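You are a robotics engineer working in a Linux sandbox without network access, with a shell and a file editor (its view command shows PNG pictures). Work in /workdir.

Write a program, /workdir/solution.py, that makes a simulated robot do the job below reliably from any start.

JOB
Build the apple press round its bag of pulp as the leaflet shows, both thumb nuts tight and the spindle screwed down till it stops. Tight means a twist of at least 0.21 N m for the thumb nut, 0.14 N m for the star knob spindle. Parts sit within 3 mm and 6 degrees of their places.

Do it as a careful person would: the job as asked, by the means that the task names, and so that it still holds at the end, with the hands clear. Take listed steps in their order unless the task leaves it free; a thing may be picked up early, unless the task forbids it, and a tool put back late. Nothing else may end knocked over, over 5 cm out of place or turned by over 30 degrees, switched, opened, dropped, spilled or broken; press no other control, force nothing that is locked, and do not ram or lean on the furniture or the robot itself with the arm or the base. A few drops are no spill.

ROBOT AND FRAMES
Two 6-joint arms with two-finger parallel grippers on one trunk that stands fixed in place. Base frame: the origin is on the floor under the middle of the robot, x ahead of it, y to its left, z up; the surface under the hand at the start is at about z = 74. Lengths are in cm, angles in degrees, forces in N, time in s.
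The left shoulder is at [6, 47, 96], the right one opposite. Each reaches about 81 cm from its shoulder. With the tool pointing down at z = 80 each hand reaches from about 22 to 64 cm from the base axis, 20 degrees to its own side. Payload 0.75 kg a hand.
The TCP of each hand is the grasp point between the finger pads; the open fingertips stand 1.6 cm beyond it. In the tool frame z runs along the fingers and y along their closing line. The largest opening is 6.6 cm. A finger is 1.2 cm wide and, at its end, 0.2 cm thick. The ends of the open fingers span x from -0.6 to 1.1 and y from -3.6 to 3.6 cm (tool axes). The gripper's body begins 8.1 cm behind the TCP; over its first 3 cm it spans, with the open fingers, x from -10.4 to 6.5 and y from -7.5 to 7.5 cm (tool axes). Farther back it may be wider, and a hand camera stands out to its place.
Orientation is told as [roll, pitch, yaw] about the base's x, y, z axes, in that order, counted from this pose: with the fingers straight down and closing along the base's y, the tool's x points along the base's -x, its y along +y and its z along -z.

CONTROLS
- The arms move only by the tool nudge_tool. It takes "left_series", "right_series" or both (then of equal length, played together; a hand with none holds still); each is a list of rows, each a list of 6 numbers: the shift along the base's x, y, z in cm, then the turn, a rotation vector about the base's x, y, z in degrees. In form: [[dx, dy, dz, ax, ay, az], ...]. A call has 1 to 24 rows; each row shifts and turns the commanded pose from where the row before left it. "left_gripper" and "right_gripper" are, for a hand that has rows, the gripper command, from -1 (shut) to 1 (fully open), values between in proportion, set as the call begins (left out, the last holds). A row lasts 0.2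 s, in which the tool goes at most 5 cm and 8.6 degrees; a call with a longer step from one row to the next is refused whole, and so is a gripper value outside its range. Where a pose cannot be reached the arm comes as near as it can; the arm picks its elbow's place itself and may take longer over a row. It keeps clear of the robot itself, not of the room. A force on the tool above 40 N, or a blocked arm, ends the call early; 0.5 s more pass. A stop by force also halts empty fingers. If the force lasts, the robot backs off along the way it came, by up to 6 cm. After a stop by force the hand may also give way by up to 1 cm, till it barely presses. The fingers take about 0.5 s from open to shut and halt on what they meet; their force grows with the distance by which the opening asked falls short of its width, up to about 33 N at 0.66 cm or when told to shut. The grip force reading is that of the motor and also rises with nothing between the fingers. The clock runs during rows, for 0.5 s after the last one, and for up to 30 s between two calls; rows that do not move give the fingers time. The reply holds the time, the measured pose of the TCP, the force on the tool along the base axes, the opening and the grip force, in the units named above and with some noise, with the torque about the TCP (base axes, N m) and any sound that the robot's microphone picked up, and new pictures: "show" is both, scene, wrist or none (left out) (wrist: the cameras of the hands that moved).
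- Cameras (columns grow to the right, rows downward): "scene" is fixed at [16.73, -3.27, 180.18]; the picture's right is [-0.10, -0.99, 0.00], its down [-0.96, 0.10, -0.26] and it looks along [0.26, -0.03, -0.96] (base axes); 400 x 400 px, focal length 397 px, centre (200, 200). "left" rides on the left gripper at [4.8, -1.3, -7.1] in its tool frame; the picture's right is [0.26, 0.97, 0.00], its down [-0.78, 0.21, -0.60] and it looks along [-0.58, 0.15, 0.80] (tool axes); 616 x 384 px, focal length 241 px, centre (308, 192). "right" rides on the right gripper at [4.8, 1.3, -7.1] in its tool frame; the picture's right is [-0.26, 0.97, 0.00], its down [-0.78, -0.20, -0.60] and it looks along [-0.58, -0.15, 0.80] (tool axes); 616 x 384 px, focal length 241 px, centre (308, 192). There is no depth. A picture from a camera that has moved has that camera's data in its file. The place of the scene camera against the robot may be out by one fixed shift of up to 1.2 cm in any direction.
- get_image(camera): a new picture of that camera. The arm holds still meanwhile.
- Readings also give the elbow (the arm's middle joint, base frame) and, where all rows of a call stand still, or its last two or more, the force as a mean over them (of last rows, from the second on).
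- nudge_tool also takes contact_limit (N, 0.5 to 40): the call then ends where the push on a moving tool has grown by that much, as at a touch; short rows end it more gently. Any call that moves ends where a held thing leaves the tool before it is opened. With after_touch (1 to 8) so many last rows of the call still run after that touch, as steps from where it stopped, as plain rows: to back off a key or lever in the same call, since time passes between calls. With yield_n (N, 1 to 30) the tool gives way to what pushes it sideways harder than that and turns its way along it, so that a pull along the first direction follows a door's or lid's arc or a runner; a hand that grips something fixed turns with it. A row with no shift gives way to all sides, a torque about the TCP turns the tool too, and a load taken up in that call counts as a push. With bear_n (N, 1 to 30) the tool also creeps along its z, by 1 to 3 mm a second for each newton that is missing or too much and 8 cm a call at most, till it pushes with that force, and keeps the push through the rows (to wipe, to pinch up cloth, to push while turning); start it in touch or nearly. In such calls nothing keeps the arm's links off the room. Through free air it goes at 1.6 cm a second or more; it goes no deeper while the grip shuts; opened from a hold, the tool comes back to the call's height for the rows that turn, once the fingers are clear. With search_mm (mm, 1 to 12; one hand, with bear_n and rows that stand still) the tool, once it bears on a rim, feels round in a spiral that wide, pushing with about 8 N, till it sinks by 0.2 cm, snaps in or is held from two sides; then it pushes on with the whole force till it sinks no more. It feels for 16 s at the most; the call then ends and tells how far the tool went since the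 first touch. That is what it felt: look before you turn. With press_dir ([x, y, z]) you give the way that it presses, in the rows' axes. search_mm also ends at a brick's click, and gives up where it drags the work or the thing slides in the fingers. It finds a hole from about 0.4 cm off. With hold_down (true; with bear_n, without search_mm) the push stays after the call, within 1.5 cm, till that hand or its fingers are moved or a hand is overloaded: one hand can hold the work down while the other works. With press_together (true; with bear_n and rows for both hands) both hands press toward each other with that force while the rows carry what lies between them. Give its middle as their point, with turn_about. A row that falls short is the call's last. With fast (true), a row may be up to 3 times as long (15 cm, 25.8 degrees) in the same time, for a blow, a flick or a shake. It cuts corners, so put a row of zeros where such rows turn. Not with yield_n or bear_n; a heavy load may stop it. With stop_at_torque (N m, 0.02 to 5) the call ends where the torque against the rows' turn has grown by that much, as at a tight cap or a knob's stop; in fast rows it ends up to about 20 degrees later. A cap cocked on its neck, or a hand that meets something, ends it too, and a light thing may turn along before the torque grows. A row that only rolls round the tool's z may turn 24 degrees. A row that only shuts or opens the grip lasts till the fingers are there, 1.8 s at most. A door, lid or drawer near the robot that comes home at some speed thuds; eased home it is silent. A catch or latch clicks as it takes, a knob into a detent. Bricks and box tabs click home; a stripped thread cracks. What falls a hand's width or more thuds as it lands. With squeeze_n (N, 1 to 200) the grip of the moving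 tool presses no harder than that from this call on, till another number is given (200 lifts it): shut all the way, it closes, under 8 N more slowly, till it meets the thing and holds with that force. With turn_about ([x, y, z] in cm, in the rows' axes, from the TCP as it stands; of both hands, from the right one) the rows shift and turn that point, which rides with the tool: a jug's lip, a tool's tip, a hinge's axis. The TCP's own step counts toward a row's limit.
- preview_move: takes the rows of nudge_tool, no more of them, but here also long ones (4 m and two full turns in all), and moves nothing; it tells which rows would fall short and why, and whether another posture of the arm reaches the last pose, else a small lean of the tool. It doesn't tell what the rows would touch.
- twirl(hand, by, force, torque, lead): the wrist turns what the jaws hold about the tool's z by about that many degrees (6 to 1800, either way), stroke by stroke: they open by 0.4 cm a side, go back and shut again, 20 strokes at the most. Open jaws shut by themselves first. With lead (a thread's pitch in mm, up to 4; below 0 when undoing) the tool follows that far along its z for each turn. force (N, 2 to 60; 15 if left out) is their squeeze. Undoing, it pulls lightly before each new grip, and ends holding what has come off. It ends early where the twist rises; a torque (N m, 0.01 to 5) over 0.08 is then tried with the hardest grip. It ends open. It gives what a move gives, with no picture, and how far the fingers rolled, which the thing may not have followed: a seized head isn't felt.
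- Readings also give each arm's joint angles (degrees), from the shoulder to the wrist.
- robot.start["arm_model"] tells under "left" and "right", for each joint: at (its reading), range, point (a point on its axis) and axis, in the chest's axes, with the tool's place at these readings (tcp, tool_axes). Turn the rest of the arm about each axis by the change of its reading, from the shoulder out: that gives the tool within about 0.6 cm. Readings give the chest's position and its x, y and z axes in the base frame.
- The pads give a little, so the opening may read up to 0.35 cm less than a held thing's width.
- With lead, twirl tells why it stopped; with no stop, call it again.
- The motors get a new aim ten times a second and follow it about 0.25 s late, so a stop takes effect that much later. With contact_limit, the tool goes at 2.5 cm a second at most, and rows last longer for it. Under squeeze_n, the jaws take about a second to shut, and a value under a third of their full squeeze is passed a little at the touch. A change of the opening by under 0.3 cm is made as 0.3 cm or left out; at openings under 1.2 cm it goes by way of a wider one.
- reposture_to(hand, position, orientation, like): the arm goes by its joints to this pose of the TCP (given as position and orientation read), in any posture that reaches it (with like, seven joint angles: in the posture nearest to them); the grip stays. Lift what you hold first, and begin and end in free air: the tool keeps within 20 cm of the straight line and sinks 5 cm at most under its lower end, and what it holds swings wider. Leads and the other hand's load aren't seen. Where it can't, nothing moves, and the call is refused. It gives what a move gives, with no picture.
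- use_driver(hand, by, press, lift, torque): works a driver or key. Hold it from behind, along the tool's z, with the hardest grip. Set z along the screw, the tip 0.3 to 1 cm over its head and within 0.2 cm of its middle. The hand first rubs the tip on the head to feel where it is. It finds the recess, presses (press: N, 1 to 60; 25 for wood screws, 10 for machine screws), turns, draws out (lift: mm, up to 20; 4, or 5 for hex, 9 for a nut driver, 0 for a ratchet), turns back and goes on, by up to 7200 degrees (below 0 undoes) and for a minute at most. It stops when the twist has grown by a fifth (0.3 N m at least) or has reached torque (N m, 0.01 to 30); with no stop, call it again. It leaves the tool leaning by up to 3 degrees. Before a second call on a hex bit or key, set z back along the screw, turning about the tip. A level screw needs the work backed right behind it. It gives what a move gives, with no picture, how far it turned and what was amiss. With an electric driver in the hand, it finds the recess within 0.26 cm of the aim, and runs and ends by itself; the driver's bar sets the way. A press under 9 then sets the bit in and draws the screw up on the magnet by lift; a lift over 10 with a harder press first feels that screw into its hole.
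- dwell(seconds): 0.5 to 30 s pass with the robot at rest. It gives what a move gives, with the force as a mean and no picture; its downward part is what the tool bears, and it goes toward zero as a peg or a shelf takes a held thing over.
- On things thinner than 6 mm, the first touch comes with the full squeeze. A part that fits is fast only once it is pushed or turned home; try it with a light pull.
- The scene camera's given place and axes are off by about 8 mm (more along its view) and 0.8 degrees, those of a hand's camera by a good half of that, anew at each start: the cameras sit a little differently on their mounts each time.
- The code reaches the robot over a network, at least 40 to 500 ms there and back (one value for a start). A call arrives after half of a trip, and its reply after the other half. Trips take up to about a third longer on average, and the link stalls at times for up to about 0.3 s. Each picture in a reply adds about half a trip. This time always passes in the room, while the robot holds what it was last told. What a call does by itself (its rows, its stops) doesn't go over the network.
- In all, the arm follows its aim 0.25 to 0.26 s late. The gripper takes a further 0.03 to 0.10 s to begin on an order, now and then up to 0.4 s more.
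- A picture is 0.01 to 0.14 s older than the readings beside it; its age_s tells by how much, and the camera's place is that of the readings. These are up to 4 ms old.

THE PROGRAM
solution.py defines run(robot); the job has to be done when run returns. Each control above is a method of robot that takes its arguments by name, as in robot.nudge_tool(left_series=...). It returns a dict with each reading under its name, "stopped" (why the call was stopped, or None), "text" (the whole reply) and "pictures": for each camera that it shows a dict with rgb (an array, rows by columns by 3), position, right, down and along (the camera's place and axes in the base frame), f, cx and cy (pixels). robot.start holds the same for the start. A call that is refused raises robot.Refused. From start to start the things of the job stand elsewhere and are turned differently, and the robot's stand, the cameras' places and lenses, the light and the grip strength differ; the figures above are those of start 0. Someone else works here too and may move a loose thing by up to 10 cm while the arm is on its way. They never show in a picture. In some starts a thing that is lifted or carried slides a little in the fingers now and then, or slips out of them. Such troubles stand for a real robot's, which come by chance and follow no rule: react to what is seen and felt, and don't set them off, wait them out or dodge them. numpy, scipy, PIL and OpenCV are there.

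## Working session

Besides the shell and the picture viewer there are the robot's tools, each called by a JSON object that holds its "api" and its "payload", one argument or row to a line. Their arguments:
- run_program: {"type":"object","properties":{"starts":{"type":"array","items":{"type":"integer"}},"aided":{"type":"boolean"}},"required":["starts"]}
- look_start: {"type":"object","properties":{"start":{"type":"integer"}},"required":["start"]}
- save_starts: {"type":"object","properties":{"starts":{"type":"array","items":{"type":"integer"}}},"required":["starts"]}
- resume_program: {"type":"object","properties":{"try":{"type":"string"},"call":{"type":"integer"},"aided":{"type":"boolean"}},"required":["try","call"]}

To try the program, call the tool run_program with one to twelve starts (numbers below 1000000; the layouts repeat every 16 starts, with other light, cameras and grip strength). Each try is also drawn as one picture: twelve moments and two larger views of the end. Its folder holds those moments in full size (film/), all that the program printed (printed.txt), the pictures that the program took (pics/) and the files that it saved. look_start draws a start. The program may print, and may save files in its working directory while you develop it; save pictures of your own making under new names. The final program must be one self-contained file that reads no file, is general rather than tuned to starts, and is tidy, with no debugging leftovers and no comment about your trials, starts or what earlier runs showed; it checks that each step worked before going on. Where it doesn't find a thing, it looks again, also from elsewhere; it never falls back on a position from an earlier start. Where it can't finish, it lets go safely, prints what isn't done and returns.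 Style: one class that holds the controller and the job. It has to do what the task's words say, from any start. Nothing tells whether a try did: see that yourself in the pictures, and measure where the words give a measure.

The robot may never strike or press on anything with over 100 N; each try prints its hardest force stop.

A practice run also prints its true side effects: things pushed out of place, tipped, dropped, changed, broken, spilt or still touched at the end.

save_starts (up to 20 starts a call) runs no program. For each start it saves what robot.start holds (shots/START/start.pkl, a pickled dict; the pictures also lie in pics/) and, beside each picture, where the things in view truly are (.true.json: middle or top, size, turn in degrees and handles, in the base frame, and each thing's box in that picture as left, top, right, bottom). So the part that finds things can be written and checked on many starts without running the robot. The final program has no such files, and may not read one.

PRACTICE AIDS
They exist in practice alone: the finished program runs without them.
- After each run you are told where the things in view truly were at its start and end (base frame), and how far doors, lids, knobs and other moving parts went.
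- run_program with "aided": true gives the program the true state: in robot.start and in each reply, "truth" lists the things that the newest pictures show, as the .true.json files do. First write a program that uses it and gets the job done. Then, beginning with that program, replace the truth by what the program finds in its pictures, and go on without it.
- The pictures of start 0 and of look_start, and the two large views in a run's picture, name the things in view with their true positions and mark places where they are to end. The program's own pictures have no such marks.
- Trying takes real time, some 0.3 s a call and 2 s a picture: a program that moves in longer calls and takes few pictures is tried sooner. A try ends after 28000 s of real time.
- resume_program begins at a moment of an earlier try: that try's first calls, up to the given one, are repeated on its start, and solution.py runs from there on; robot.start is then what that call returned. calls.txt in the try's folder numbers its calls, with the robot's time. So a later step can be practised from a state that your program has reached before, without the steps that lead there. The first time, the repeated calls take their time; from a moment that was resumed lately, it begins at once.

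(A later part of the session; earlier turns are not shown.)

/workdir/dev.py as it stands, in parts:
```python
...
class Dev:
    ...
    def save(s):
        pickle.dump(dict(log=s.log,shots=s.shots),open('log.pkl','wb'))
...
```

View /workdir/v/last.png

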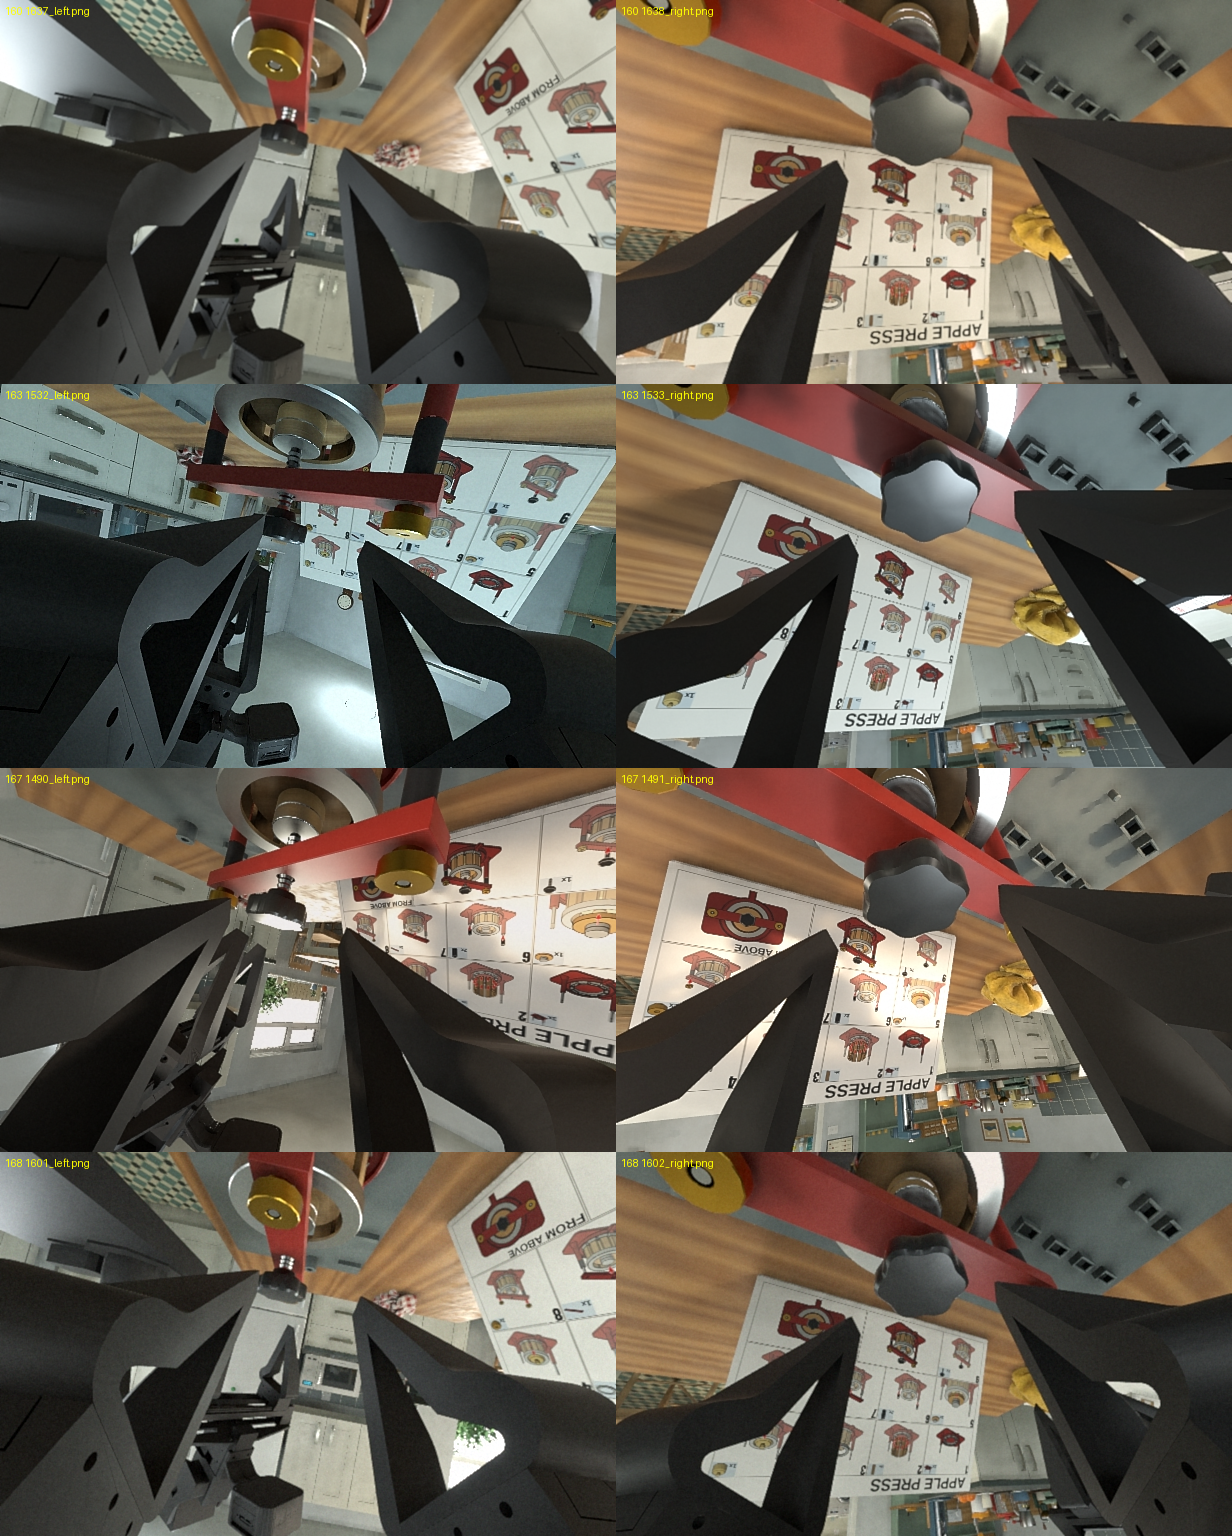

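```bash
cd /workdir; grep -v '#dbg' src/i_screw.py; grep -v '#dbg' src/e_ctl.py | sed -n '130,300p'
```

```text
    # -- screwing

    def arc(self, part, target):
        """The hand and the hold that give the longest clockwise stroke.

        The arc's `door` is an angle along it at which the hand can come and go.
        """
        turns, things, best = spin(Z, np.arange(270, -270, -6.0)), self.things(part), None
        axis = target.pose[:2, 3]
        ends = shift(*axis, np.array([[part.pose[Z, 3]], [target.thread.seat]]))
        slanted = [hold for hold in part.kind.holds
                   if hold.width > 2 and 15 < np.degrees(np.arcsin(hold.pose[X, Z])) < 62]
        for hand, hold in product(SIDE, slanted):
            tools, opening = ends @ turns @ hold.pose, min(hold.width + WIDE_SPARE, OPEN)
            joints = self.joints_for(hand, tools)
            good = ((slack(joints) > 3) & (joints[..., 2] > 42)).all(0)
            if good.any():
                good[good] = self.clearance(hand, joints[1, good], things, opening, cap=0.5) > 0.15
            good[1:] &= abs(np.diff(joints[0], axis=0)).max(1) < 25
            roomy, first = (slack(self.joints_for(hand, tools @ shift(z=-BACK_OFF))) > 0).all(0), 0
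            for last in range(len(turns)):
                first = max(first, last - 21) if good[last] else last + 1
                length, doors = 6 * (last - first), 6 * np.flatnonzero(roomy[first:last + 1])
                worth = length - 20 * hold.price
                if len(doors) and (best is None or worth > best.worth):
                    best = Rec(hand=hand, axis=axis, first=turns[first] @ hold.pose, length=length,
                               door=doors[len(doors) // 2], width=hold.width, opening=opening,
                               worth=worth)
        if best is None or best.length < 30:
            raise RuntimeError(f"neither hand can turn the {part.kind.name}")
        return best

    def on_arc(self, arc, part, angles):
        """Tool poses at these angles along the arc, at the part's present height."""
        return shift(*arc.axis, part.pose[Z, 3]) @ spin(Z, -np.asarray(angles)) @ arc.first

    def swing(self, arc, part, start, end, step=6.0, twist=None):
        """Turns the tool along the arc. Tells whether the twist limit ended that."""
        count = int(abs(end - start) / step + 0.99) or 2
        tools = self.on_arc(arc, part, np.linspace(start, end, count + 1))
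        return self.follow(arc.hand, self.joints_for(arc.hand, tools), twist)

    def stroke(self, arc, part, thread, start, squeeze, gentle):
        """Grips a part and turns it on. Returns the angle reached and whether it got stiff."""
        hand, arm, tool = arc.hand, self.arms[arc.hand], self.on_arc(arc, part, start)
        end, step, twist = (start + 36, 1.5, thread.twist) if gentle else (arc.length, 6.0, 0.15)
        self.sync(hand)
        self.steer(hand, tool, within=0.12)
        self.set_opening(hand, 0, squeeze_n=squeeze)
        gripped = arm.width > 0.75 * arc.width
        stiff = gripped and self.swing(arc, part, start, min(end, arc.length), step, twist)
        turned = -six_of(self.tool(hand) @ inv(tool))[3 + Z]
        self.set_opening(hand, arc.opening, squeeze_n=FULL_SQUEEZE)
        if not gripped:
            raise RuntimeError(f"the fingers have missed the {part.kind.name}")
        sunk = min(thread.pitch * turned / 360, max(part.pose[Z, 3] - thread.seat, 0))
        part.pose = shift(z=-sunk) @ part.pose
        return start + turned, stiff

    def screw(self, part, target):
        """Screws a part down that stands on its thread, stroke by stroke, till it is tight.

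        While it runs free, a light grip keeps the press from being shaken. Once it gets stiff, the
        strokes are slow and begin on its flats, so that the grip itself adds no twist. It is tight
        when two of those in a row end at the full twist.
        """
        thread, arc, stops, seated = target.thread, self.arc(part, target), 0, 0
        hand, angle, door = arc.hand, arc.door, self.on_arc(arc, part, arc.door)
        self.travel(OTHER[hand], REST)
        self.set_opening(hand, arc.opening)
        self.go_to(hand, door @ shift(z=-BACK_OFF))
        self.steer(hand, door @ shift(z=-2.5), within=0.12)
        self.glide(hand, door)
        for count in range(120):
            if count % 3 == 0:
                self.check_part(part, [hand], (0.03, 0.03, 0.2, 0.5, 0.5, 0.1), (0, 0, 0.6))
                if not sits(part, target):
                    raise RuntimeError(f"the {part.kind.name} isn't on its thread")
            on_flats = (angle - 3) % thread.flats
            start = on_flats if stops and on_flats < arc.length - 15 else 0
            self.swing(arc, part, angle, start)
            seated += part.pose[Z, 3] < thread.seat + 0.05
            squeeze = thread.squeeze if stops or seated > 4 else LIGHT_SQUEEZE
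            angle, stiff = self.stroke(arc, part, thread, start, squeeze, gentle=stops > 0)
            stops = stops + 1 if stiff else 0
            if stops > 2:
                break
        self.sync(hand)
        self.swing(arc, part, angle, arc.door)
        self.glide(hand, self.on_arc(arc, part, arc.door) @ shift(z=-BACK_OFF))
        if stops <= 2:
            raise LookupError(f"the {part.kind.name} doesn't get tight")
        self.watch(hand, part)
        self.check_part(part, [OTHER[hand], hand], (0.1, 0.1, 0.2, 0.5, 0.5, 0.1), (0, 0, 1.5))
        if not part.sure:
            self.seek(part)
        if part.pose[Z, 3] > thread.seat + 0.4:
            raise RuntimeError(f"the {part.kind.name} isn't down")

    # -- moving

    def send(self, hand, aims, twist=None):
        """Runs the arm through these joint commands. Tells whether the twist limit ended that."""
        arm, rows = self.arms[hand], []
        poses = chain(hand, np.vstack([arm.aim, aims]))[1]
        for row in step_between(poses[:-1], poses[1:]):
            count = int(max(norm(row[:3]) / 4.5, norm(row[3:]) / 8)) + 1
            rows += [(row / count).tolist()] * count
        options = {"stop_at_torque": twist} if twist else {}
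        for first in range(0, len(rows), 24):
            reply = self.nudge(hand, rows[first:first + 24], **options)
            if reply["stopped"] or any("out of reach" in key for key in reply):
                arm.aim, cause = arm.joints + sag(arm.joints) + arm.trim, str(reply["stopped"])
                if twist and ("torque" in cause or "left the tool" in cause):
                    return "torque" in cause
                raise RuntimeError(f"the {hand} arm stopped short: {cause}")
        arm.aim = np.array(aims[-1])
        return False

    def command_for(self, hand, joints):
        """The joint command at which the arm, with what it holds, comes to these readings."""
        held = self.arms[hand].held
        heights = chain(hand, joints[..., None, :] + np.eye(7, 6, -1))[1][..., Z, 3]
        levers = heights[..., 1:] - heights[..., :1]
        return joints + sag(joints) + (0 if held is None else held.kind.weight) * GIVE * levers

    def follow(self, hand, path, twist=None):
        """Runs the arm on from path[0] through these readings, making up for sag and friction."""
        arm, way = self.arms[hand], np.diff(path, axis=0)
        if slack(path[-1]) < -6 or np.isnan(path).any():
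            raise RuntimeError(f"the {hand} arm doesn't reach")
        idle = abs(way).max(0) < 0.12 * abs(way).max()
        push = np.clip(np.where(idle, (path[-1] - arm.joints) / 0.1, way / 0.02), -1, 1)
        return self.send(hand, self.command_for(hand, path[1:]) + arm.trim + FRICTION * push, twist)

    def sync(self, hand):
        """Sets the commanded pose to a known one. The hand has to be in free air."""
        arm = self.arms[hand]
        aim = self.command_for(hand, np.clip(arm.joints, JOINT_LOW, JOINT_HIGH))
        pose = shoulder(hand) @ chain(hand, aim)[1] @ spin(Y, 180)
        angles = Rotation.from_matrix(pose[:3, :3]).as_euler("xyz", degrees=True)
        try:
            self.call("reposture_to", hand=hand, position=pose[:3, 3].tolist(),
                      orientation=angles.tolist(), like=np.insert(aim, 2, 0).tolist())
        except self.robot.Refused:
            return
        arm.aim, arm.trim = aim, np.zeros(6)

    def route(self, hand, goal, margin=1.2):
        """Way points to these joint readings that keep clear of everything, or None."""
        arm = self.arms[hand]
        things, other, load = self.things(arm.held), self.body(OTHER[hand]), self.load_of(hand)

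        def gaps(joints):
            to_things = self.clearance(hand, joints, things, load=load, cap=margin)
            to_other = self.clearance(hand, joints, other, load=load, cap=margin + ARM_GAP)
            return np.array([to_things, to_other - ARM_GAP])

        ends = np.array([arm.joints, goal])
        tools, at_ends = self.tool(hand, ends), gaps(ends).clip(None, margin) - 0.15

        def clear(start, end):
            path = sweep(start, end, 1.5)
            away = cdist(self.tool(hand, path)[:, :3, 3], tools[:, :3, 3])
            need = np.minimum((at_ends[:, None] + 0.15 * away).min(2), margin - 0.1)
            return all((gaps(path[k::3]) >= need[:, k::3]).all() for k in range(min(3, len(path))))

        if at_ends[1, 1] < 0:
            return None
        way = list(ends) if clear(*ends) else self.detour(hand, ends, clear)
        if way is None:
            return None
        return (way if arm.held is None else self.lowered(hand, way, clear))[1:]

    def detour(self, hand, ends, clear):
        """A free way between two postures, or None. It grows from both ends, upward and back."""
        ways, chance = [[[end]] for end in ends], np.random.default_rng(0)
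        for turn in range(2 * len(DETOURS) + 200):
            own, far = ways[turn % 2], ways[1 - turn % 2]
            usual = turn < 2 * len(DETOURS)
            way = own[0 if usual else chance.integers(len(own))]
            tool = self.tool(hand, way[-1])
            back = unit((self.ends(hand)[0] - tool)[:3, 3] * (1, 1, 0))
            draw, rise = DETOURS[turn // 2] if usual else chance.uniform(0, 2.5 * len(way), 2)
            step = back * draw + (0, 0, rise) + (not usual) * chance.normal(0, (4, 4, 0))
            joints = self.joints_for(hand, shift(*step) @ tool) if draw < 30 else REST
            if slack(joints) > -3 and clear(way[-1], joints):
                own.append(way + [joints])
                for end in far if usual else far[-3:]:
                    if clear(joints, end[-1]):
                        return (own[-1] + end[::-1])[::-1 if turn % 2 else 1]
        return None

    def lowered(self, hand, way, clear):
        """The way with its high points drawn in, so that a part is carried low over the table."""
        for share in 0.5, 0.5, 0.25, 0.25:
            for k in range(1, len(way) - 1):
                before, after = way[k - 1], way[k + 1]
                for toward in (before + after) / 2, before, after:
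                    trial = way[k] + share * (toward - way[k])
                    was, now = self.tool(hand, np.array([way[k], trial]))[:, Z, 3]
                    lower = was > max(now, CARRY_HEIGHT)
                    if lower and clear(before, trial) and clear(trial, after):
                        way[k] = trial
        return way

    def make_way(self, hand, goal):
        """Way points to these joint readings, or None. The other arm gives way if it has to."""
        other = OTHER[hand]
        for margin in 1.8, 1.2, 0.6, 0.25:
            stops = self.route(hand, goal, margin)
            if stops is None and norm(self.arms[other].joints - REST) > 5:
                self.run_through(other, self.route(other, REST, margin) or [])
                stops = self.route(hand, goal, margin)
            if stops is not None:
                return stops
        return None

    def travel(self, hand, goal):
        """Takes the arm through free air to these joint readings."""
        stops = self.make_way(hand, goal) if slack(goal) > -6 else None
        if stops is None:
            raise RuntimeError(f"there is no free way for the {hand} arm")
        self.run_through(hand, stops)
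        self.sync(hand)

    def go_to(self, hand, tool):
        """Takes the arm through free air to this tool pose."""
        self.travel(hand, self.joints_for(hand, tool))

    def run_through(self, hand, stops):
        """Runs the arm from way point to way point, easing in and out."""
        arm = self.arms[hand]
        for stop in stops:
            count = len(sweep(arm.joints, stop, 4.0 if arm.held is None else 2.5)) + 2
            eased = (1 - np.cos(np.linspace(0, np.pi, count + 1)))[:, None] / 2
            self.follow(hand, arm.joints + (stop - arm.joints) * eased)

    def set_opening(self, hand, width, **options):
        command = np.interp(width, (0, 1.01, 2.11, 3.31, 4.99, OPEN), (-1, -0.7, -0.35, 0, 0.5, 1))
        self.nudge(hand, STILL, **{f"{hand}_gripper": float(command)}, **options)

    # -- looking

    def snap(self, hand):
        """A picture from a hand's camera, posed by the readings that come with it."""
        view = view_of(self.nudge(hand, STILL, show="wrist")["pictures"][hand])
        arm, other = self.arms[hand], self.arms[OTHER[hand]]
        view.hand, view.joints, view.width = hand, arm.joints, arm.width
        view.other = other.joints, other.width
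        return self.posed(view)

    def posed(self, view, change=EYE):
        """Sets a view's camera, and the robot's parts before it, by the arm's calibration."""
        tool = inv(change) @ self.tool(view.hand, view.joints)
        view.pose = tool @ self.arms[view.hand].mount
        fingers = placed(mirrored(FINGER, view.width), tool)
        view.robot = fingers + self.body(OTHER[view.hand], *view.other)
        return view

    def fix(self, view, doubt, start=EYE, reaches=(2, 1.5, 1, 1)):
        """Places a camera by the edges of the fixtures."""
        others = placed(self.things()[len(self.fixed):], start)
        fit = align(placed(self.fixed, start), view.pose, [view], others, doubt, reaches)
        fit.change = fit.change @ start
        return fit

    def learn(self, view, fit):
        """Keeps a camera fix for the arm's calibration."""
```

{"api": "run_program", "payload": {
  "starts": [169,170,171,172,173,175,176,177,178,179]
}}

```text
start 169: the program ran to its end; ended at 2849 s after 1513 calls; force stops 0; side effects: none; picture: runs/081_start169/film.png
truly, at the start (base frame, cm): stave middle [51.5, 21.0, 79.1], turned -90.0 degrees; stave middle [51.5, 15.2, 79.1], turned -90.0 degrees; stave middle [51.5, 9.4, 79.1], turned -90.0 degrees; stave middle [51.5, 3.6, 79.1], turned -90.0 degrees; stave middle [43.0, 21.0, 79.1], turned -90.0 degrees; stave middle [43.0, 15.2, 79.1], turned -90.0 degrees; stave middle [43.0, 9.4, 79.1], turned -90.0 degrees; stave middle [43.0, 3.6, 79.1], turned -90.0 degrees; stave middle [34.5, 21.0, 79.1], turned -90.0 degrees; stave middle [34.5, 15.2, 79.1], turned -90.0 degrees; steel hoop middle [33.5, -34.5, 75.8], turned -90.0 degrees; apple pulp bag middle [33.5, -46.8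, 78.9], turned -90.0 degrees; pressing plate middle [45.5, -32.0, 76.8], turned -90.0 degrees; cross beam middle [53.5, -39.0, 76.9], turned -90.0 degrees; black sleeve middle [47.6, 2.9, 76.7], turned -159.0 degrees; black sleeve middle [56.7, 23.4, 76.7], turned -98.0 degrees
truly, at the end (base frame, cm): stave middle [47.9, -11.5, 81.7], turned -72.0 degrees; stave middle [45.9, -17.4, 81.7], turned -144.0 degrees; stave middle [46.0, -8.9, 81.7], turned -36.0 degrees; stave middle [42.8, -18.3, 81.7], turned 180.0 degrees; stave middle [42.9, -7.7, 81.7], turned -180.0 degrees; stave middle [39.8, -17.4, 81.7], turned -37.0 degrees; stave middle [39.8, -8.7, 81.7], turned -144.0 degrees; stave middle [37.8, -14.7, 81.7], turned -72.0 degrees; stave middle [37.8, -11.4, 81.7], turned 71.0 degrees; steel hoop middle [42.9, -12.9, 85.5], turned -48.0 degrees; apple pulp bag middle [42.9, -13.0, 81.5], turned -51.0 degrees; pressing plate middle [42.9, -13.1, 85.2], turned -60.0 degrees; cross beam middle [43.0, -13.0, 90.1], turned -90.0 degrees; black sleeve middle [42.8, -22.9, 87.5], turned -158.0 degrees; black sleeve middle [42.9, -3.3, 87.5], turned -102.0 degrees; thumb nut middle [42.9, -3.3, 91.7], turned -49.0 degrees
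The press is built, the nuts are tight and the spindle is screwed down.

start 170: the program ran to its end; ended at 2787 s after 1430 calls; force stops 0; side effects: none; picture: runs/081_start170/film.png
truly, at the start (base frame, cm): stave middle [61.5, 31.0, 79.1], turned -90.0 degrees; stave middle [61.5, 25.2, 79.1], turned -90.0 degrees; stave middle [61.5, 19.4, 79.1], turned -90.0 degrees; stave middle [61.5, 13.6, 79.1], turned -90.0 degrees; stave middle [53.0, 31.0, 79.1], turned -90.0 degrees; stave middle [53.0, 25.2, 79.1], turned -90.0 degrees; stave middle [53.0, 19.4, 79.1], turned -90.0 degrees; stave middle [53.0, 13.6, 79.1], turned -90.0 degrees; stave middle [44.5, 31.0, 79.1], turned -90.0 degrees; stave middle [44.5, 25.2, 79.1], turned -90.0 degrees; steel hoop middle [43.5, -24.5, 75.8], turned -90.0 degrees; apple pulp bag middle [44.6, -44.0, 78.6], turned 151.0 degrees; pressing plate middle [55.5, -22.0, 76.8], turned -90.0 degrees; cross beam middle [63.5, -29.0, 76.9], turned -90.0 degrees; black sleeve middle [37.6, 16.4, 76.7], turned 89.0 degrees; black sleeve middle [32.9, 12.1, 74.8], turned -86.0 degrees
truly, at the end (base frame, cm): stave middle [58.0, -4.6, 81.7], turned -108.0 degrees; stave middle [56.1, -7.2, 81.7], turned -144.0 degrees; stave middle [53.0, -8.3, 81.7], turned -180.0 degrees; stave middle [53.0, 2.3, 81.7], turned -1.0 degrees; stave middle [49.8, -7.2, 81.7], turned -36.0 degrees; stave middle [49.9, 1.3, 81.7], turned -144.0 degrees; stave middle [47.9, -4.6, 81.7], turned -72.0 degrees; stave middle [47.9, -1.3, 81.7], turned 72.0 degrees; steel hoop middle [52.9, -3.0, 85.5], turned 0.0 degrees; apple pulp bag middle [52.9, -2.9, 81.5], turned -98.0 degrees; pressing plate middle [53.0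, -3.1, 85.2], turned -140.0 degrees; cross beam middle [52.9, -3.0, 90.1], turned -90.0 degrees; black sleeve middle [52.9, 6.8, 87.5], turned 159.0 degrees; thumb nut middle [53.0, 6.8, 91.7], turned -82.0 degrees; thumb nut middle [53.0, -12.8, 91.7], turned 153.0 degrees; star knob spindle middle [52.9, -3.0, 90.9], turned 130.0 degrees
The press is built, the nuts are tight and the spindle is screwed down.

start 171: the program ran to its end; ended at 3095 s after 1634 calls; force stops 0; side effects: none; picture: runs/081_start171/film.png
truly, at the start (base frame, cm): stave middle [61.5, 31.0, 79.1], turned -90.0 degrees; stave middle [61.5, 25.2, 79.1], turned -90.0 degrees; stave middle [61.5, 19.4, 79.1], turned -90.0 degrees; stave middle [61.5, 13.6, 79.1], turned -90.0 degrees; stave middle [53.0, 31.0, 79.1], turned -90.0 degrees; stave middle [53.0, 25.2, 79.1], turned -90.0 degrees; stave middle [53.0, 19.4, 79.1], turned -90.0 degrees; stave middle [53.0, 13.6, 79.1], turned -90.0 degrees; stave middle [44.5, 31.0, 79.1], turned -90.0 degrees; stave middle [44.5, 25.2, 79.1], turned -90.0 degrees; steel hoop middle [43.5, -24.5, 75.8], turned -90.0 degrees; apple pulp bag middle [39.5, -40.8, 78.9], turned -81.0 degrees; pressing plate middle [55.5, -22.0, 76.8], turned -90.0 degrees; cross beam middle [63.5, -29.0, 76.9], turned -90.0 degrees; black sleeve middle [47.9, 18.5, 76.7], turned 150.0 degrees; black sleeve middle [64.1, 26.6, 76.7], turned -179.0 degrees
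truly, at the end (base frame, cm): stave middle [57.9, -4.7, 81.7], turned -108.0 degrees; stave middle [56.0, -7.3, 81.7], turned -144.0 degrees; stave middle [49.8, -7.2, 81.7], turned -36.0 degrees; stave middle [47.9, -4.6, 81.7], turned -71.0 degrees; stave middle [47.8, -1.4, 81.7], turned -109.0 degrees; steel hoop middle [52.9, -3.0, 85.5], turned 1.0 degrees; apple pulp bag middle [52.9, -3.0, 81.5], turned 8.0 degrees; pressing plate middle [52.9, -3.1, 85.2], turned -130.0 degrees; cross beam middle [52.8, -3.1, 90.1], turned -90.0 degrees; thumb nut middle [52.9, 6.8, 91.7], turned -167.0 degrees; thumb nut middle [52.9, -12.8, 91.7], turned 170.0 degrees; star knob spindle middle [52.8, -3.1, 90.9], turned 110.0 degrees
The press is built, the nuts are tight and the spindle is screwed down.

start 172: the program ran to its end; ended at 2217 s after 1042 calls; force stops 0; side effects: none; picture: runs/081_start172/film.png
truly, at the start (base frame, cm): stave middle [61.5, 26.0, 79.1], turned -90.0 degrees; stave middle [61.5, 20.2, 79.1], turned -90.0 degrees; stave middle [61.5, 14.4, 79.1], turned -90.0 degrees; stave middle [61.5, 8.6, 79.1], turned -90.0 degrees; stave middle [53.0, 26.0, 79.1], turned -90.0 degrees; stave middle [53.0, 20.2, 79.1], turned -90.0 degrees; stave middle [53.0, 14.4, 79.1], turned -90.0 degrees; stave middle [53.0, 8.6, 79.1], turned -90.0 degrees; stave middle [44.5, 26.0, 79.1], turned -90.0 degrees; stave middle [44.5, 20.2, 79.1], turned -90.0 degrees; steel hoop middle [43.5, -29.5, 75.8], turned -90.0 degrees; apple pulp bag middle [46.6, -51.3, 78.1], turned -17.0 degrees; pressing plate middle [55.5, -27.0, 76.8], turned -90.0 degrees; cross beam middle [63.5, -34.0, 76.9], turned -90.0 degrees; black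 sleeve middle [31.8, -2.3, 74.8], turned 94.0 degrees; black sleeve middle [35.3, -10.7, 76.7], turned -119.0 degrees
truly, at the end (base frame, cm): stave middle [58.1, -6.4, 81.7], turned -71.0 degrees; stave middle [56.1, -12.3, 81.7], turned -144.0 degrees; stave middle [56.1, -3.7, 81.7], turned -36.0 degrees; stave middle [53.1, -13.3, 81.7], turned -180.0 degrees; stave middle [53.1, -2.7, 81.7], turned -2.0 degrees; stave middle [49.9, -12.3, 81.7], turned -36.0 degrees; stave middle [49.8, -3.7, 81.7], turned -144.0 degrees; stave middle [47.9, -9.7, 81.7], turned -72.0 degrees; stave middle [48.0, -6.4, 81.7], turned -110.0 degrees; steel hoop middle [53.0, -8.0, 85.5], turned -162.0 degrees; apple pulp bag middle [53.1, -8.0, 81.5], turned 72.0 degrees; pressing plate middle [53.1, -7.9, 85.2], turned -89.0 degrees; cross beam middle [63.5, -34.0, 76.9], turned -90.0 degrees; black sleeve middle [35.3, -10.7, 76.7], turned -119.0 degrees; thumb nut middle [37.2, 28.6, 75.7], turned -97.0 degrees; thumb nut middle [45.3, 10.5, 75.7], turned 50.0 degrees
Trouble: the left arm stopped short: stopped in row 7 (left hand): the held thing left the tool; the commanded pose is now the measured one.
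Stopped: the sleeve is nowhere to be seen. Not done: sleeve, sleeve, beam, nut, nut, spindle.

start 173: the program ran to its end; ended at 2847 s after 1618 calls; force stops 0; side effects: none; picture: runs/081_start173/film.png
truly, at the start (base frame, cm): stave middle [61.5, 26.0, 79.1], turned -90.0 degrees; stave middle [61.5, 20.2, 79.1], turned -90.0 degrees; stave middle [61.5, 14.4, 79.1], turned -90.0 degrees; stave middle [61.5, 8.6, 79.1], turned -90.0 degrees; stave middle [53.0, 26.0, 79.1], turned -90.0 degrees; stave middle [53.0, 20.2, 79.1], turned -90.0 degrees; stave middle [53.0, 14.4, 79.1], turned -90.0 degrees; stave middle [53.0, 8.6, 79.1], turned -90.0 degrees; stave middle [44.5, 26.0, 79.1], turned -90.0 degrees; stave middle [44.5, 20.2, 79.1], turned -90.0 degrees; steel hoop middle [40.5, -33.1, 75.8], turned 76.0 degrees; apple pulp bag middle [43.1, -51.9, 78.0], turned 13.0 degrees; pressing plate middle [55.5, -27.0, 76.8], turned -90.0 degrees; cross beam middle [63.5, -34.0, 76.9], turned -90.0 degrees; black sleeve middle [35.9, -9.3, 76.7], turned 12.0 degrees; black sleeve middle [36.2, -3.1, 76.7], turned -68.0 degrees
truly, at the end (base frame, cm): stave middle [58.0, -9.6, 81.7], turned -108.0 degrees; stave middle [52.9, -13.3, 81.7], turned -180.0 degrees; stave middle [49.8, -12.3, 81.7], turned -37.0 degrees; stave middle [47.9, -9.6, 81.7], turned -72.0 degrees; stave middle [47.9, -6.3, 81.7], turned -109.0 degrees; steel hoop middle [53.0, -8.1, 85.5], turned -173.0 degrees; apple pulp bag middle [53.0, -7.8, 81.5], turned 132.0 degrees; pressing plate middle [52.9, -8.0, 85.2], turned -90.0 degrees; cross beam middle [53.0, -7.9, 90.1], turned -90.0 degrees; thumb nut middle [53.0, 1.8, 91.7], turned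 -20.0 degrees; thumb nut middle [52.9, -17.8, 91.7], turned -10.0 degrees; star knob spindle middle [53.0, -7.9, 90.9], turned 70.0 degrees
Trouble: the stave has slid in the fingers.
Trouble: the bag isn't where it was.
The press is built, the nuts are tight and the spindle is screwed down.

start 175: the program ran to its end; ended at 2823 s after 1567 calls; force stops 0; side effects: none; picture: runs/081_start175/film.png
truly, at the start (base frame, cm): stave middle [56.5, 26.0, 79.1], turned -90.0 degrees; stave middle [56.5, 20.2, 79.1], turned -90.0 degrees; stave middle [56.5, 14.4, 79.1], turned -90.0 degrees; stave middle [56.5, 8.6, 79.1], turned -90.0 degrees; stave middle [48.0, 26.0, 79.1], turned -90.0 degrees; stave middle [48.0, 20.2, 79.1], turned -90.0 degrees; stave middle [48.0, 14.4, 79.1], turned -90.0 degrees; stave middle [48.0, 8.6, 79.1], turned -90.0 degrees; stave middle [39.5, 26.0, 79.1], turned -90.0 degrees; stave middle [39.5, 20.2, 79.1], turned -90.0 degrees; steel hoop middle [32.6, -34.0, 75.8], turned 118.0 degrees; apple pulp bag middle [41.7, -52.5, 78.0], turned -157.0 degrees; pressing plate middle [50.5, -27.0, 76.8], turned -90.0 degrees; cross beam middle [58.5, -34.0, 76.9], turned -90.0 degrees; black sleeve middle [53.4, 14.0, 76.7], turned -106.0 degrees; black sleeve middle [35.3, -18.4, 76.7], turned 85.0 degrees
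truly, at the end (base frame, cm): stave middle [53.0, -9.6, 81.7], turned -108.0 degrees; stave middle [53.0, -6.4, 81.7], turned -72.0 degrees; stave middle [51.0, -12.3, 81.7], turned -144.0 degrees; stave middle [51.1, -3.7, 81.7], turned -36.0 degrees; stave middle [47.9, -13.2, 81.7], turned 180.0 degrees; stave middle [47.9, -2.7, 81.7], turned -1.0 degrees; stave middle [44.8, -12.3, 81.7], turned -36.0 degrees; stave middle [44.8, -3.7, 81.7], turned -145.0 degrees; stave middle [42.9, -9.6, 81.7], turned -72.0 degrees; stave middle [42.9, -6.3, 81.7], turned 72.0 degrees; steel hoop middle [47.9, -7.9, 85.5], turned -151.0 degrees; apple pulp bag middle [47.9, -7.9, 81.5], turned -64.0 degrees; pressing plate middle [47.9, -8.0, 85.2], turned -70.0 degrees; cross beam middle [48.0, -8.0, 90.1], turned -90.0 degrees; black sleeve middle [47.9, -17.7, 87.5], turned 75.0 degrees; thumb nut middle [48.0, 1.8, 91.7], turned 27.0 degrees
The press is built, the nuts are tight and the spindle is screwed down.

start 176: the program ran to its end; ended at 3323 s after 1744 calls; force stops 0; side effects: none; picture: runs/081_start176/film.png
truly, at the start (base frame, cm): stave middle [56.5, 26.0, 79.1], turned -90.0 degrees; stave middle [56.5, 20.2, 79.1], turned -90.0 degrees; stave middle [56.5, 14.4, 79.1], turned -90.0 degrees; stave middle [56.5, 8.6, 79.1], turned -90.0 degrees; stave middle [48.0, 26.0, 79.1], turned -90.0 degrees; stave middle [48.0, 20.2, 79.1], turned -90.0 degrees; stave middle [48.0, 14.4, 79.1], turned -90.0 degrees; stave middle [48.0, 8.6, 79.1], turned -90.0 degrees; stave middle [39.5, 26.0, 79.1], turned -90.0 degrees; stave middle [39.5, 20.2, 79.1], turned -90.0 degrees; steel hoop middle [32.5, -29.8, 75.8], turned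 13.0 degrees; apple pulp bag middle [41.0, -44.1, 78.9], turned -95.0 degrees; pressing plate middle [50.5, -27.0, 76.8], turned -90.0 degrees; cross beam middle [58.5, -34.0, 76.9], turned -90.0 degrees; black sleeve middle [31.5, 12.4, 76.7], turned 36.0 degrees; black sleeve middle [27.7, -2.2, 74.8], turned -91.0 degrees
truly, at the end (base frame, cm): stave middle [53.0, -9.6, 81.7], turned -107.0 degrees; stave middle [53.0, -6.4, 81.7], turned -72.0 degrees; stave middle [51.0, -12.3, 81.7], turned -144.0 degrees; stave middle [51.0, -3.7, 81.7], turned -36.0 degrees; stave middle [47.9, -13.3, 81.7], turned 179.0 degrees; stave middle [47.9, -2.7, 81.7], turned 0.0 degrees; stave middle [44.8, -12.2, 81.7], turned -36.0 degrees; stave middle [44.9, -3.6, 81.7], turned -144.0 degrees; stave middle [42.9, -9.6, 81.7], turned -72.0 degrees; stave middle [42.9, -6.3, 81.7], turned 72.0 degrees; steel hoop middle [48.0, -7.9, 85.5], turned 90.0 degrees; apple pulp bag middle [47.9, -7.9, 81.5], turned -67.0 degrees; pressing plate middle [47.9, -8.0, 85.2], turned -71.0 degrees; cross beam middle [48.0, -7.9, 90.1], turned -90.0 degrees; black sleeve middle [47.9, 1.8, 87.5], turned 115.0 degrees; thumb nut middle [48.0, 1.8, 91.7], turned 137.0 degrees
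The press is built, the nuts are tight and the spindle is screwed down.

start 177: the program ran to its end; ended at 2943 s after 1551 calls; force stops 0; side effects: none; picture: runs/081_start177/film.png
truly, at the start (base frame, cm): stave middle [56.5, 36.0, 79.1], turned -90.0 degrees; stave middle [56.5, 30.2, 79.1], turned -90.0 degrees; stave middle [56.5, 24.4, 79.1], turned -90.0 degrees; stave middle [56.5, 18.6, 79.1], turned -90.0 degrees; stave middle [48.0, 36.0, 79.1], turned -90.0 degrees; stave middle [48.0, 30.2, 79.1], turned -90.0 degrees; stave middle [48.0, 24.4, 79.1], turned -90.0 degrees; stave middle [48.0, 18.6, 79.1], turned -90.0 degrees; stave middle [39.5, 36.0, 79.1], turned -90.0 degrees; stave middle [39.5, 30.2, 79.1], turned -90.0 degrees; steel hoop middle [38.5, -19.5, 75.8], turned -90.0 degrees; apple pulp bag middle [36.6, -33.9, 78.9], turned -48.0 degrees; pressing plate middle [50.5, -17.0, 76.8], turned -90.0 degrees; cross beam middle [58.5, -24.0, 76.9], turned -90.0 degrees; black sleeve middle [34.3, 20.4, 76.7], turned -57.0 degrees; black sleeve middle [52.4, 18.6, 76.7], turned 25.0 degrees
truly, at the end (base frame, cm): stave middle [51.1, -2.2, 81.7], turned -144.0 degrees; stave middle [47.9, -3.3, 81.7], turned -1.0 degrees; stave middle [47.9, 7.4, 81.7], turned 0.0 degrees; stave middle [44.9, -2.3, 81.7], turned -36.0 degrees; stave middle [44.8, 6.3, 81.7], turned 36.0 degrees; stave middle [42.9, 0.5, 81.7], turned -72.0 degrees; stave middle [42.9, 3.7, 81.7], turned -108.0 degrees; steel hoop middle [47.9, 2.0, 85.5], turned 25.0 degrees; apple pulp bag middle [47.8, 2.0, 81.5], turned -133.0 degrees; pressing plate middle [47.9, 2.1, 85.2], turned -100.0 degrees; cross beam middle [48.0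, 2.0, 90.1], turned -90.0 degrees; black sleeve middle [47.9, 11.8, 87.5], turned -42.0 degrees; black sleeve middle [47.9, -7.7, 87.5], turned 66.0 degrees; thumb nut middle [48.0, 11.8, 91.7], turned 145.0 degrees; thumb nut middle [47.9, -7.8, 91.7], turned 62.0 degrees; star knob spindle middle [48.0, 2.0, 90.9], turned -160.0 degrees
Trouble: the right arm stopped short: stopped in row 13 (right hand): the held thing left the tool; the commanded pose is now the measured one.
The press is built, the nuts are tight and the spindle is screwed down.

start 178: the program ran to its end; ended at 2977 s after 1654 calls; force stops 0; side effects: none; picture: runs/081_start178/film.png
truly, at the start (base frame, cm): stave middle [61.5, 26.0, 79.1], turned -90.0 degrees; stave middle [61.5, 20.2, 79.1], turned -90.0 degrees; stave middle [61.5, 14.4, 79.1], turned -90.0 degrees; stave middle [61.5, 8.6, 79.1], turned -90.0 degrees; stave middle [53.0, 26.0, 79.1], turned -90.0 degrees; stave middle [53.0, 20.2, 79.1], turned -90.0 degrees; stave middle [53.0, 14.4, 79.1], turned -90.0 degrees; stave middle [53.0, 8.6, 79.1], turned -90.0 degrees; stave middle [44.5, 26.0, 79.1], turned -90.0 degrees; stave middle [44.5, 20.2, 79.1], turned -90.0 degrees; steel hoop middle [43.5, -29.5, 75.8], turned -90.0 degrees; apple pulp bag middle [43.5, -41.8, 78.9], turned -90.0 degrees; pressing plate middle [55.5, -27.0, 76.8], turned -90.0 degrees; cross beam middle [63.5, -34.0, 76.9], turned -90.0 degrees; black sleeve middle [66.5, 24.0, 76.7], turned -162.0 degrees; black sleeve middle [48.7, 11.6, 76.7], turned -64.0 degrees
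truly, at the end (base frame, cm): stave middle [58.0, -9.6, 81.7], turned -107.0 degrees; stave middle [52.9, -13.3, 81.7], turned 179.0 degrees; stave middle [53.0, -2.7, 81.7], turned -1.0 degrees; stave middle [49.9, -12.3, 81.7], turned -36.0 degrees; stave middle [49.9, -3.7, 81.7], turned -144.0 degrees; stave middle [47.9, -9.6, 81.7], turned -72.0 degrees; stave middle [47.9, -6.3, 81.7], turned -108.0 degrees; steel hoop middle [52.9, -8.0, 85.5], turned 0.0 degrees; apple pulp bag middle [52.9, -8.0, 81.5], turned -140.0 degrees; pressing plate middle [53.0, -8.0, 85.2], turned -120.0 degrees; cross beam middle [52.9, -8.0, 90.1], turned -90.0 degrees; black sleeve middle [52.9, 1.8, 87.5], turned -163.0 degrees; thumb nut middle [53.0, 1.8, 91.7], turned -146.0 degrees; thumb nut middle [53.0, -17.8, 91.7], turned -55.0 degrees; star knob spindle middle [52.9, -8.0, 90.9], turned 92.0 degrees
Trouble: the left arm stopped short: stopped in row 24 (left hand): the held thing left the tool; the commanded pose is now the measured one.
The press is built, the nuts are tight and the spindle is screwed down.

start 179: the program ran to its end; ended at 2864 s after 1576 calls; force stops 0; side effects: none; picture: runs/081_start179/film.png
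truly, at the start (base frame, cm): stave middle [56.5, 26.0, 79.1], turned -90.0 degrees; stave middle [56.5, 20.2, 79.1], turned -90.0 degrees; stave middle [56.5, 14.4, 79.1], turned -90.0 degrees; stave middle [56.5, 8.6, 79.1], turned -90.0 degrees; stave middle [48.0, 26.0, 79.1], turned -90.0 degrees; stave middle [48.0, 20.2, 79.1], turned -90.0 degrees; stave middle [48.0, 14.4, 79.1], turned -90.0 degrees; stave middle [48.0, 8.6, 79.1], turned -90.0 degrees; stave middle [39.5, 26.0, 79.1], turned -90.0 degrees; stave middle [39.5, 20.2, 79.1], turned -90.0 degrees; steel hoop middle [38.5, -29.5, 75.8], turned -90.0 degrees; apple pulp bag middle [36.9, -51.9, 78.0], turned 19.0 degrees; pressing plate middle [50.5, -27.0, 76.8], turned -90.0 degrees; cross beam middle [58.5, -34.0, 76.9], turned -90.0 degrees; black sleeve middle [33.3, -0.2, 76.7], turned -68.0 degrees; black sleeve middle [61.5, 4.3, 76.7], turned -130.0 degrees
truly, at the end (base frame, cm): stave middle [52.9, -9.6, 81.7], turned -107.0 degrees; stave middle [53.0, -6.4, 81.7], turned -72.0 degrees; stave middle [51.0, -12.3, 81.7], turned -144.0 degrees; stave middle [51.0, -3.7, 81.7], turned -37.0 degrees; stave middle [48.0, -13.3, 81.7], turned 180.0 degrees; stave middle [48.0, -2.7, 81.7], turned -2.0 degrees; stave middle [44.8, -12.3, 81.7], turned -37.0 degrees; stave middle [44.9, -3.6, 81.7], turned -144.0 degrees; stave middle [42.8, -9.6, 81.7], turned -72.0 degrees; stave middle [42.9, -6.4, 81.7], turned 71.0 degrees; steel hoop middle [48.0, -8.0, 85.5], turned -36.0 degrees; apple pulp bag middle [48.0, -8.0, 81.5], turned 108.0 degrees; pressing plate middle [47.9, -8.0, 85.2], turned -80.0 degrees; cross beam middle [48.0, -7.9, 90.1], turned -90.0 degrees; black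 sleeve middle [47.9, -17.9, 87.5], turned -107.0 degrees; black sleeve middle [47.9, 1.8, 87.5], turned -110.0 degrees
Trouble: the plate isn't where it was.
The press is built, the nuts are tight and the spindle is screwed down.
```

```bash
cd /workdir; cmp solution.py final_080.py && echo same; ls runs/081_start172/film; ls runs/081_start172/pics | grep png | sort -n | tail -34 | tr '\n' ' '; echo; grep -v "nudge_tool$" runs/081_start172/calls.txt | grep -v reposture | tail -5; python - <<'E'
from PIL import Image
W=Image.new('RGB',(1650,1650))
for k,n in enumerate((169,170,171,173,175,176,177,178,179)):
    im=Image.open(f'runs/081_start{n}/film.png').convert('RGB').crop((120,600,520,1000)); W.paste(im.resize((550,550),Image.LANCZOS),(550*(k%3),550*(k//3)))
W.save('v/end_c.png')
E
```

```text
same
00_0s.png
01_52s.png
02_113s.png
03_214s.png
04_326s.png
05_506s.png
06_779s.png
07_960s.png
08_1184s.png
09_1467s.png
10_1831s.png
11_2217s.png
937_right.png 944_left.png 945_right.png 948_left.png 949_right.png 956_left.png 969_left.png 975_right.png 981_right.png 985_left.png 992_left.png 998_right.png 1002_right.png 1008_right.png 1013_left.png 1021_right.png 1026_right.png 1030_left.png 1035_right.png 1040_right.png 1044_left.png 1049_right.png 1054_right.png 1058_left.png 1063_left.png 1068_right.png 1072_left.png 1076_right.png 1080_right.png 1084_right.png 1088_left.png 1094_right.png 1098_left.png 1103_left.png 
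9 17.8 s get_image
904 1667.1 s dwell
```

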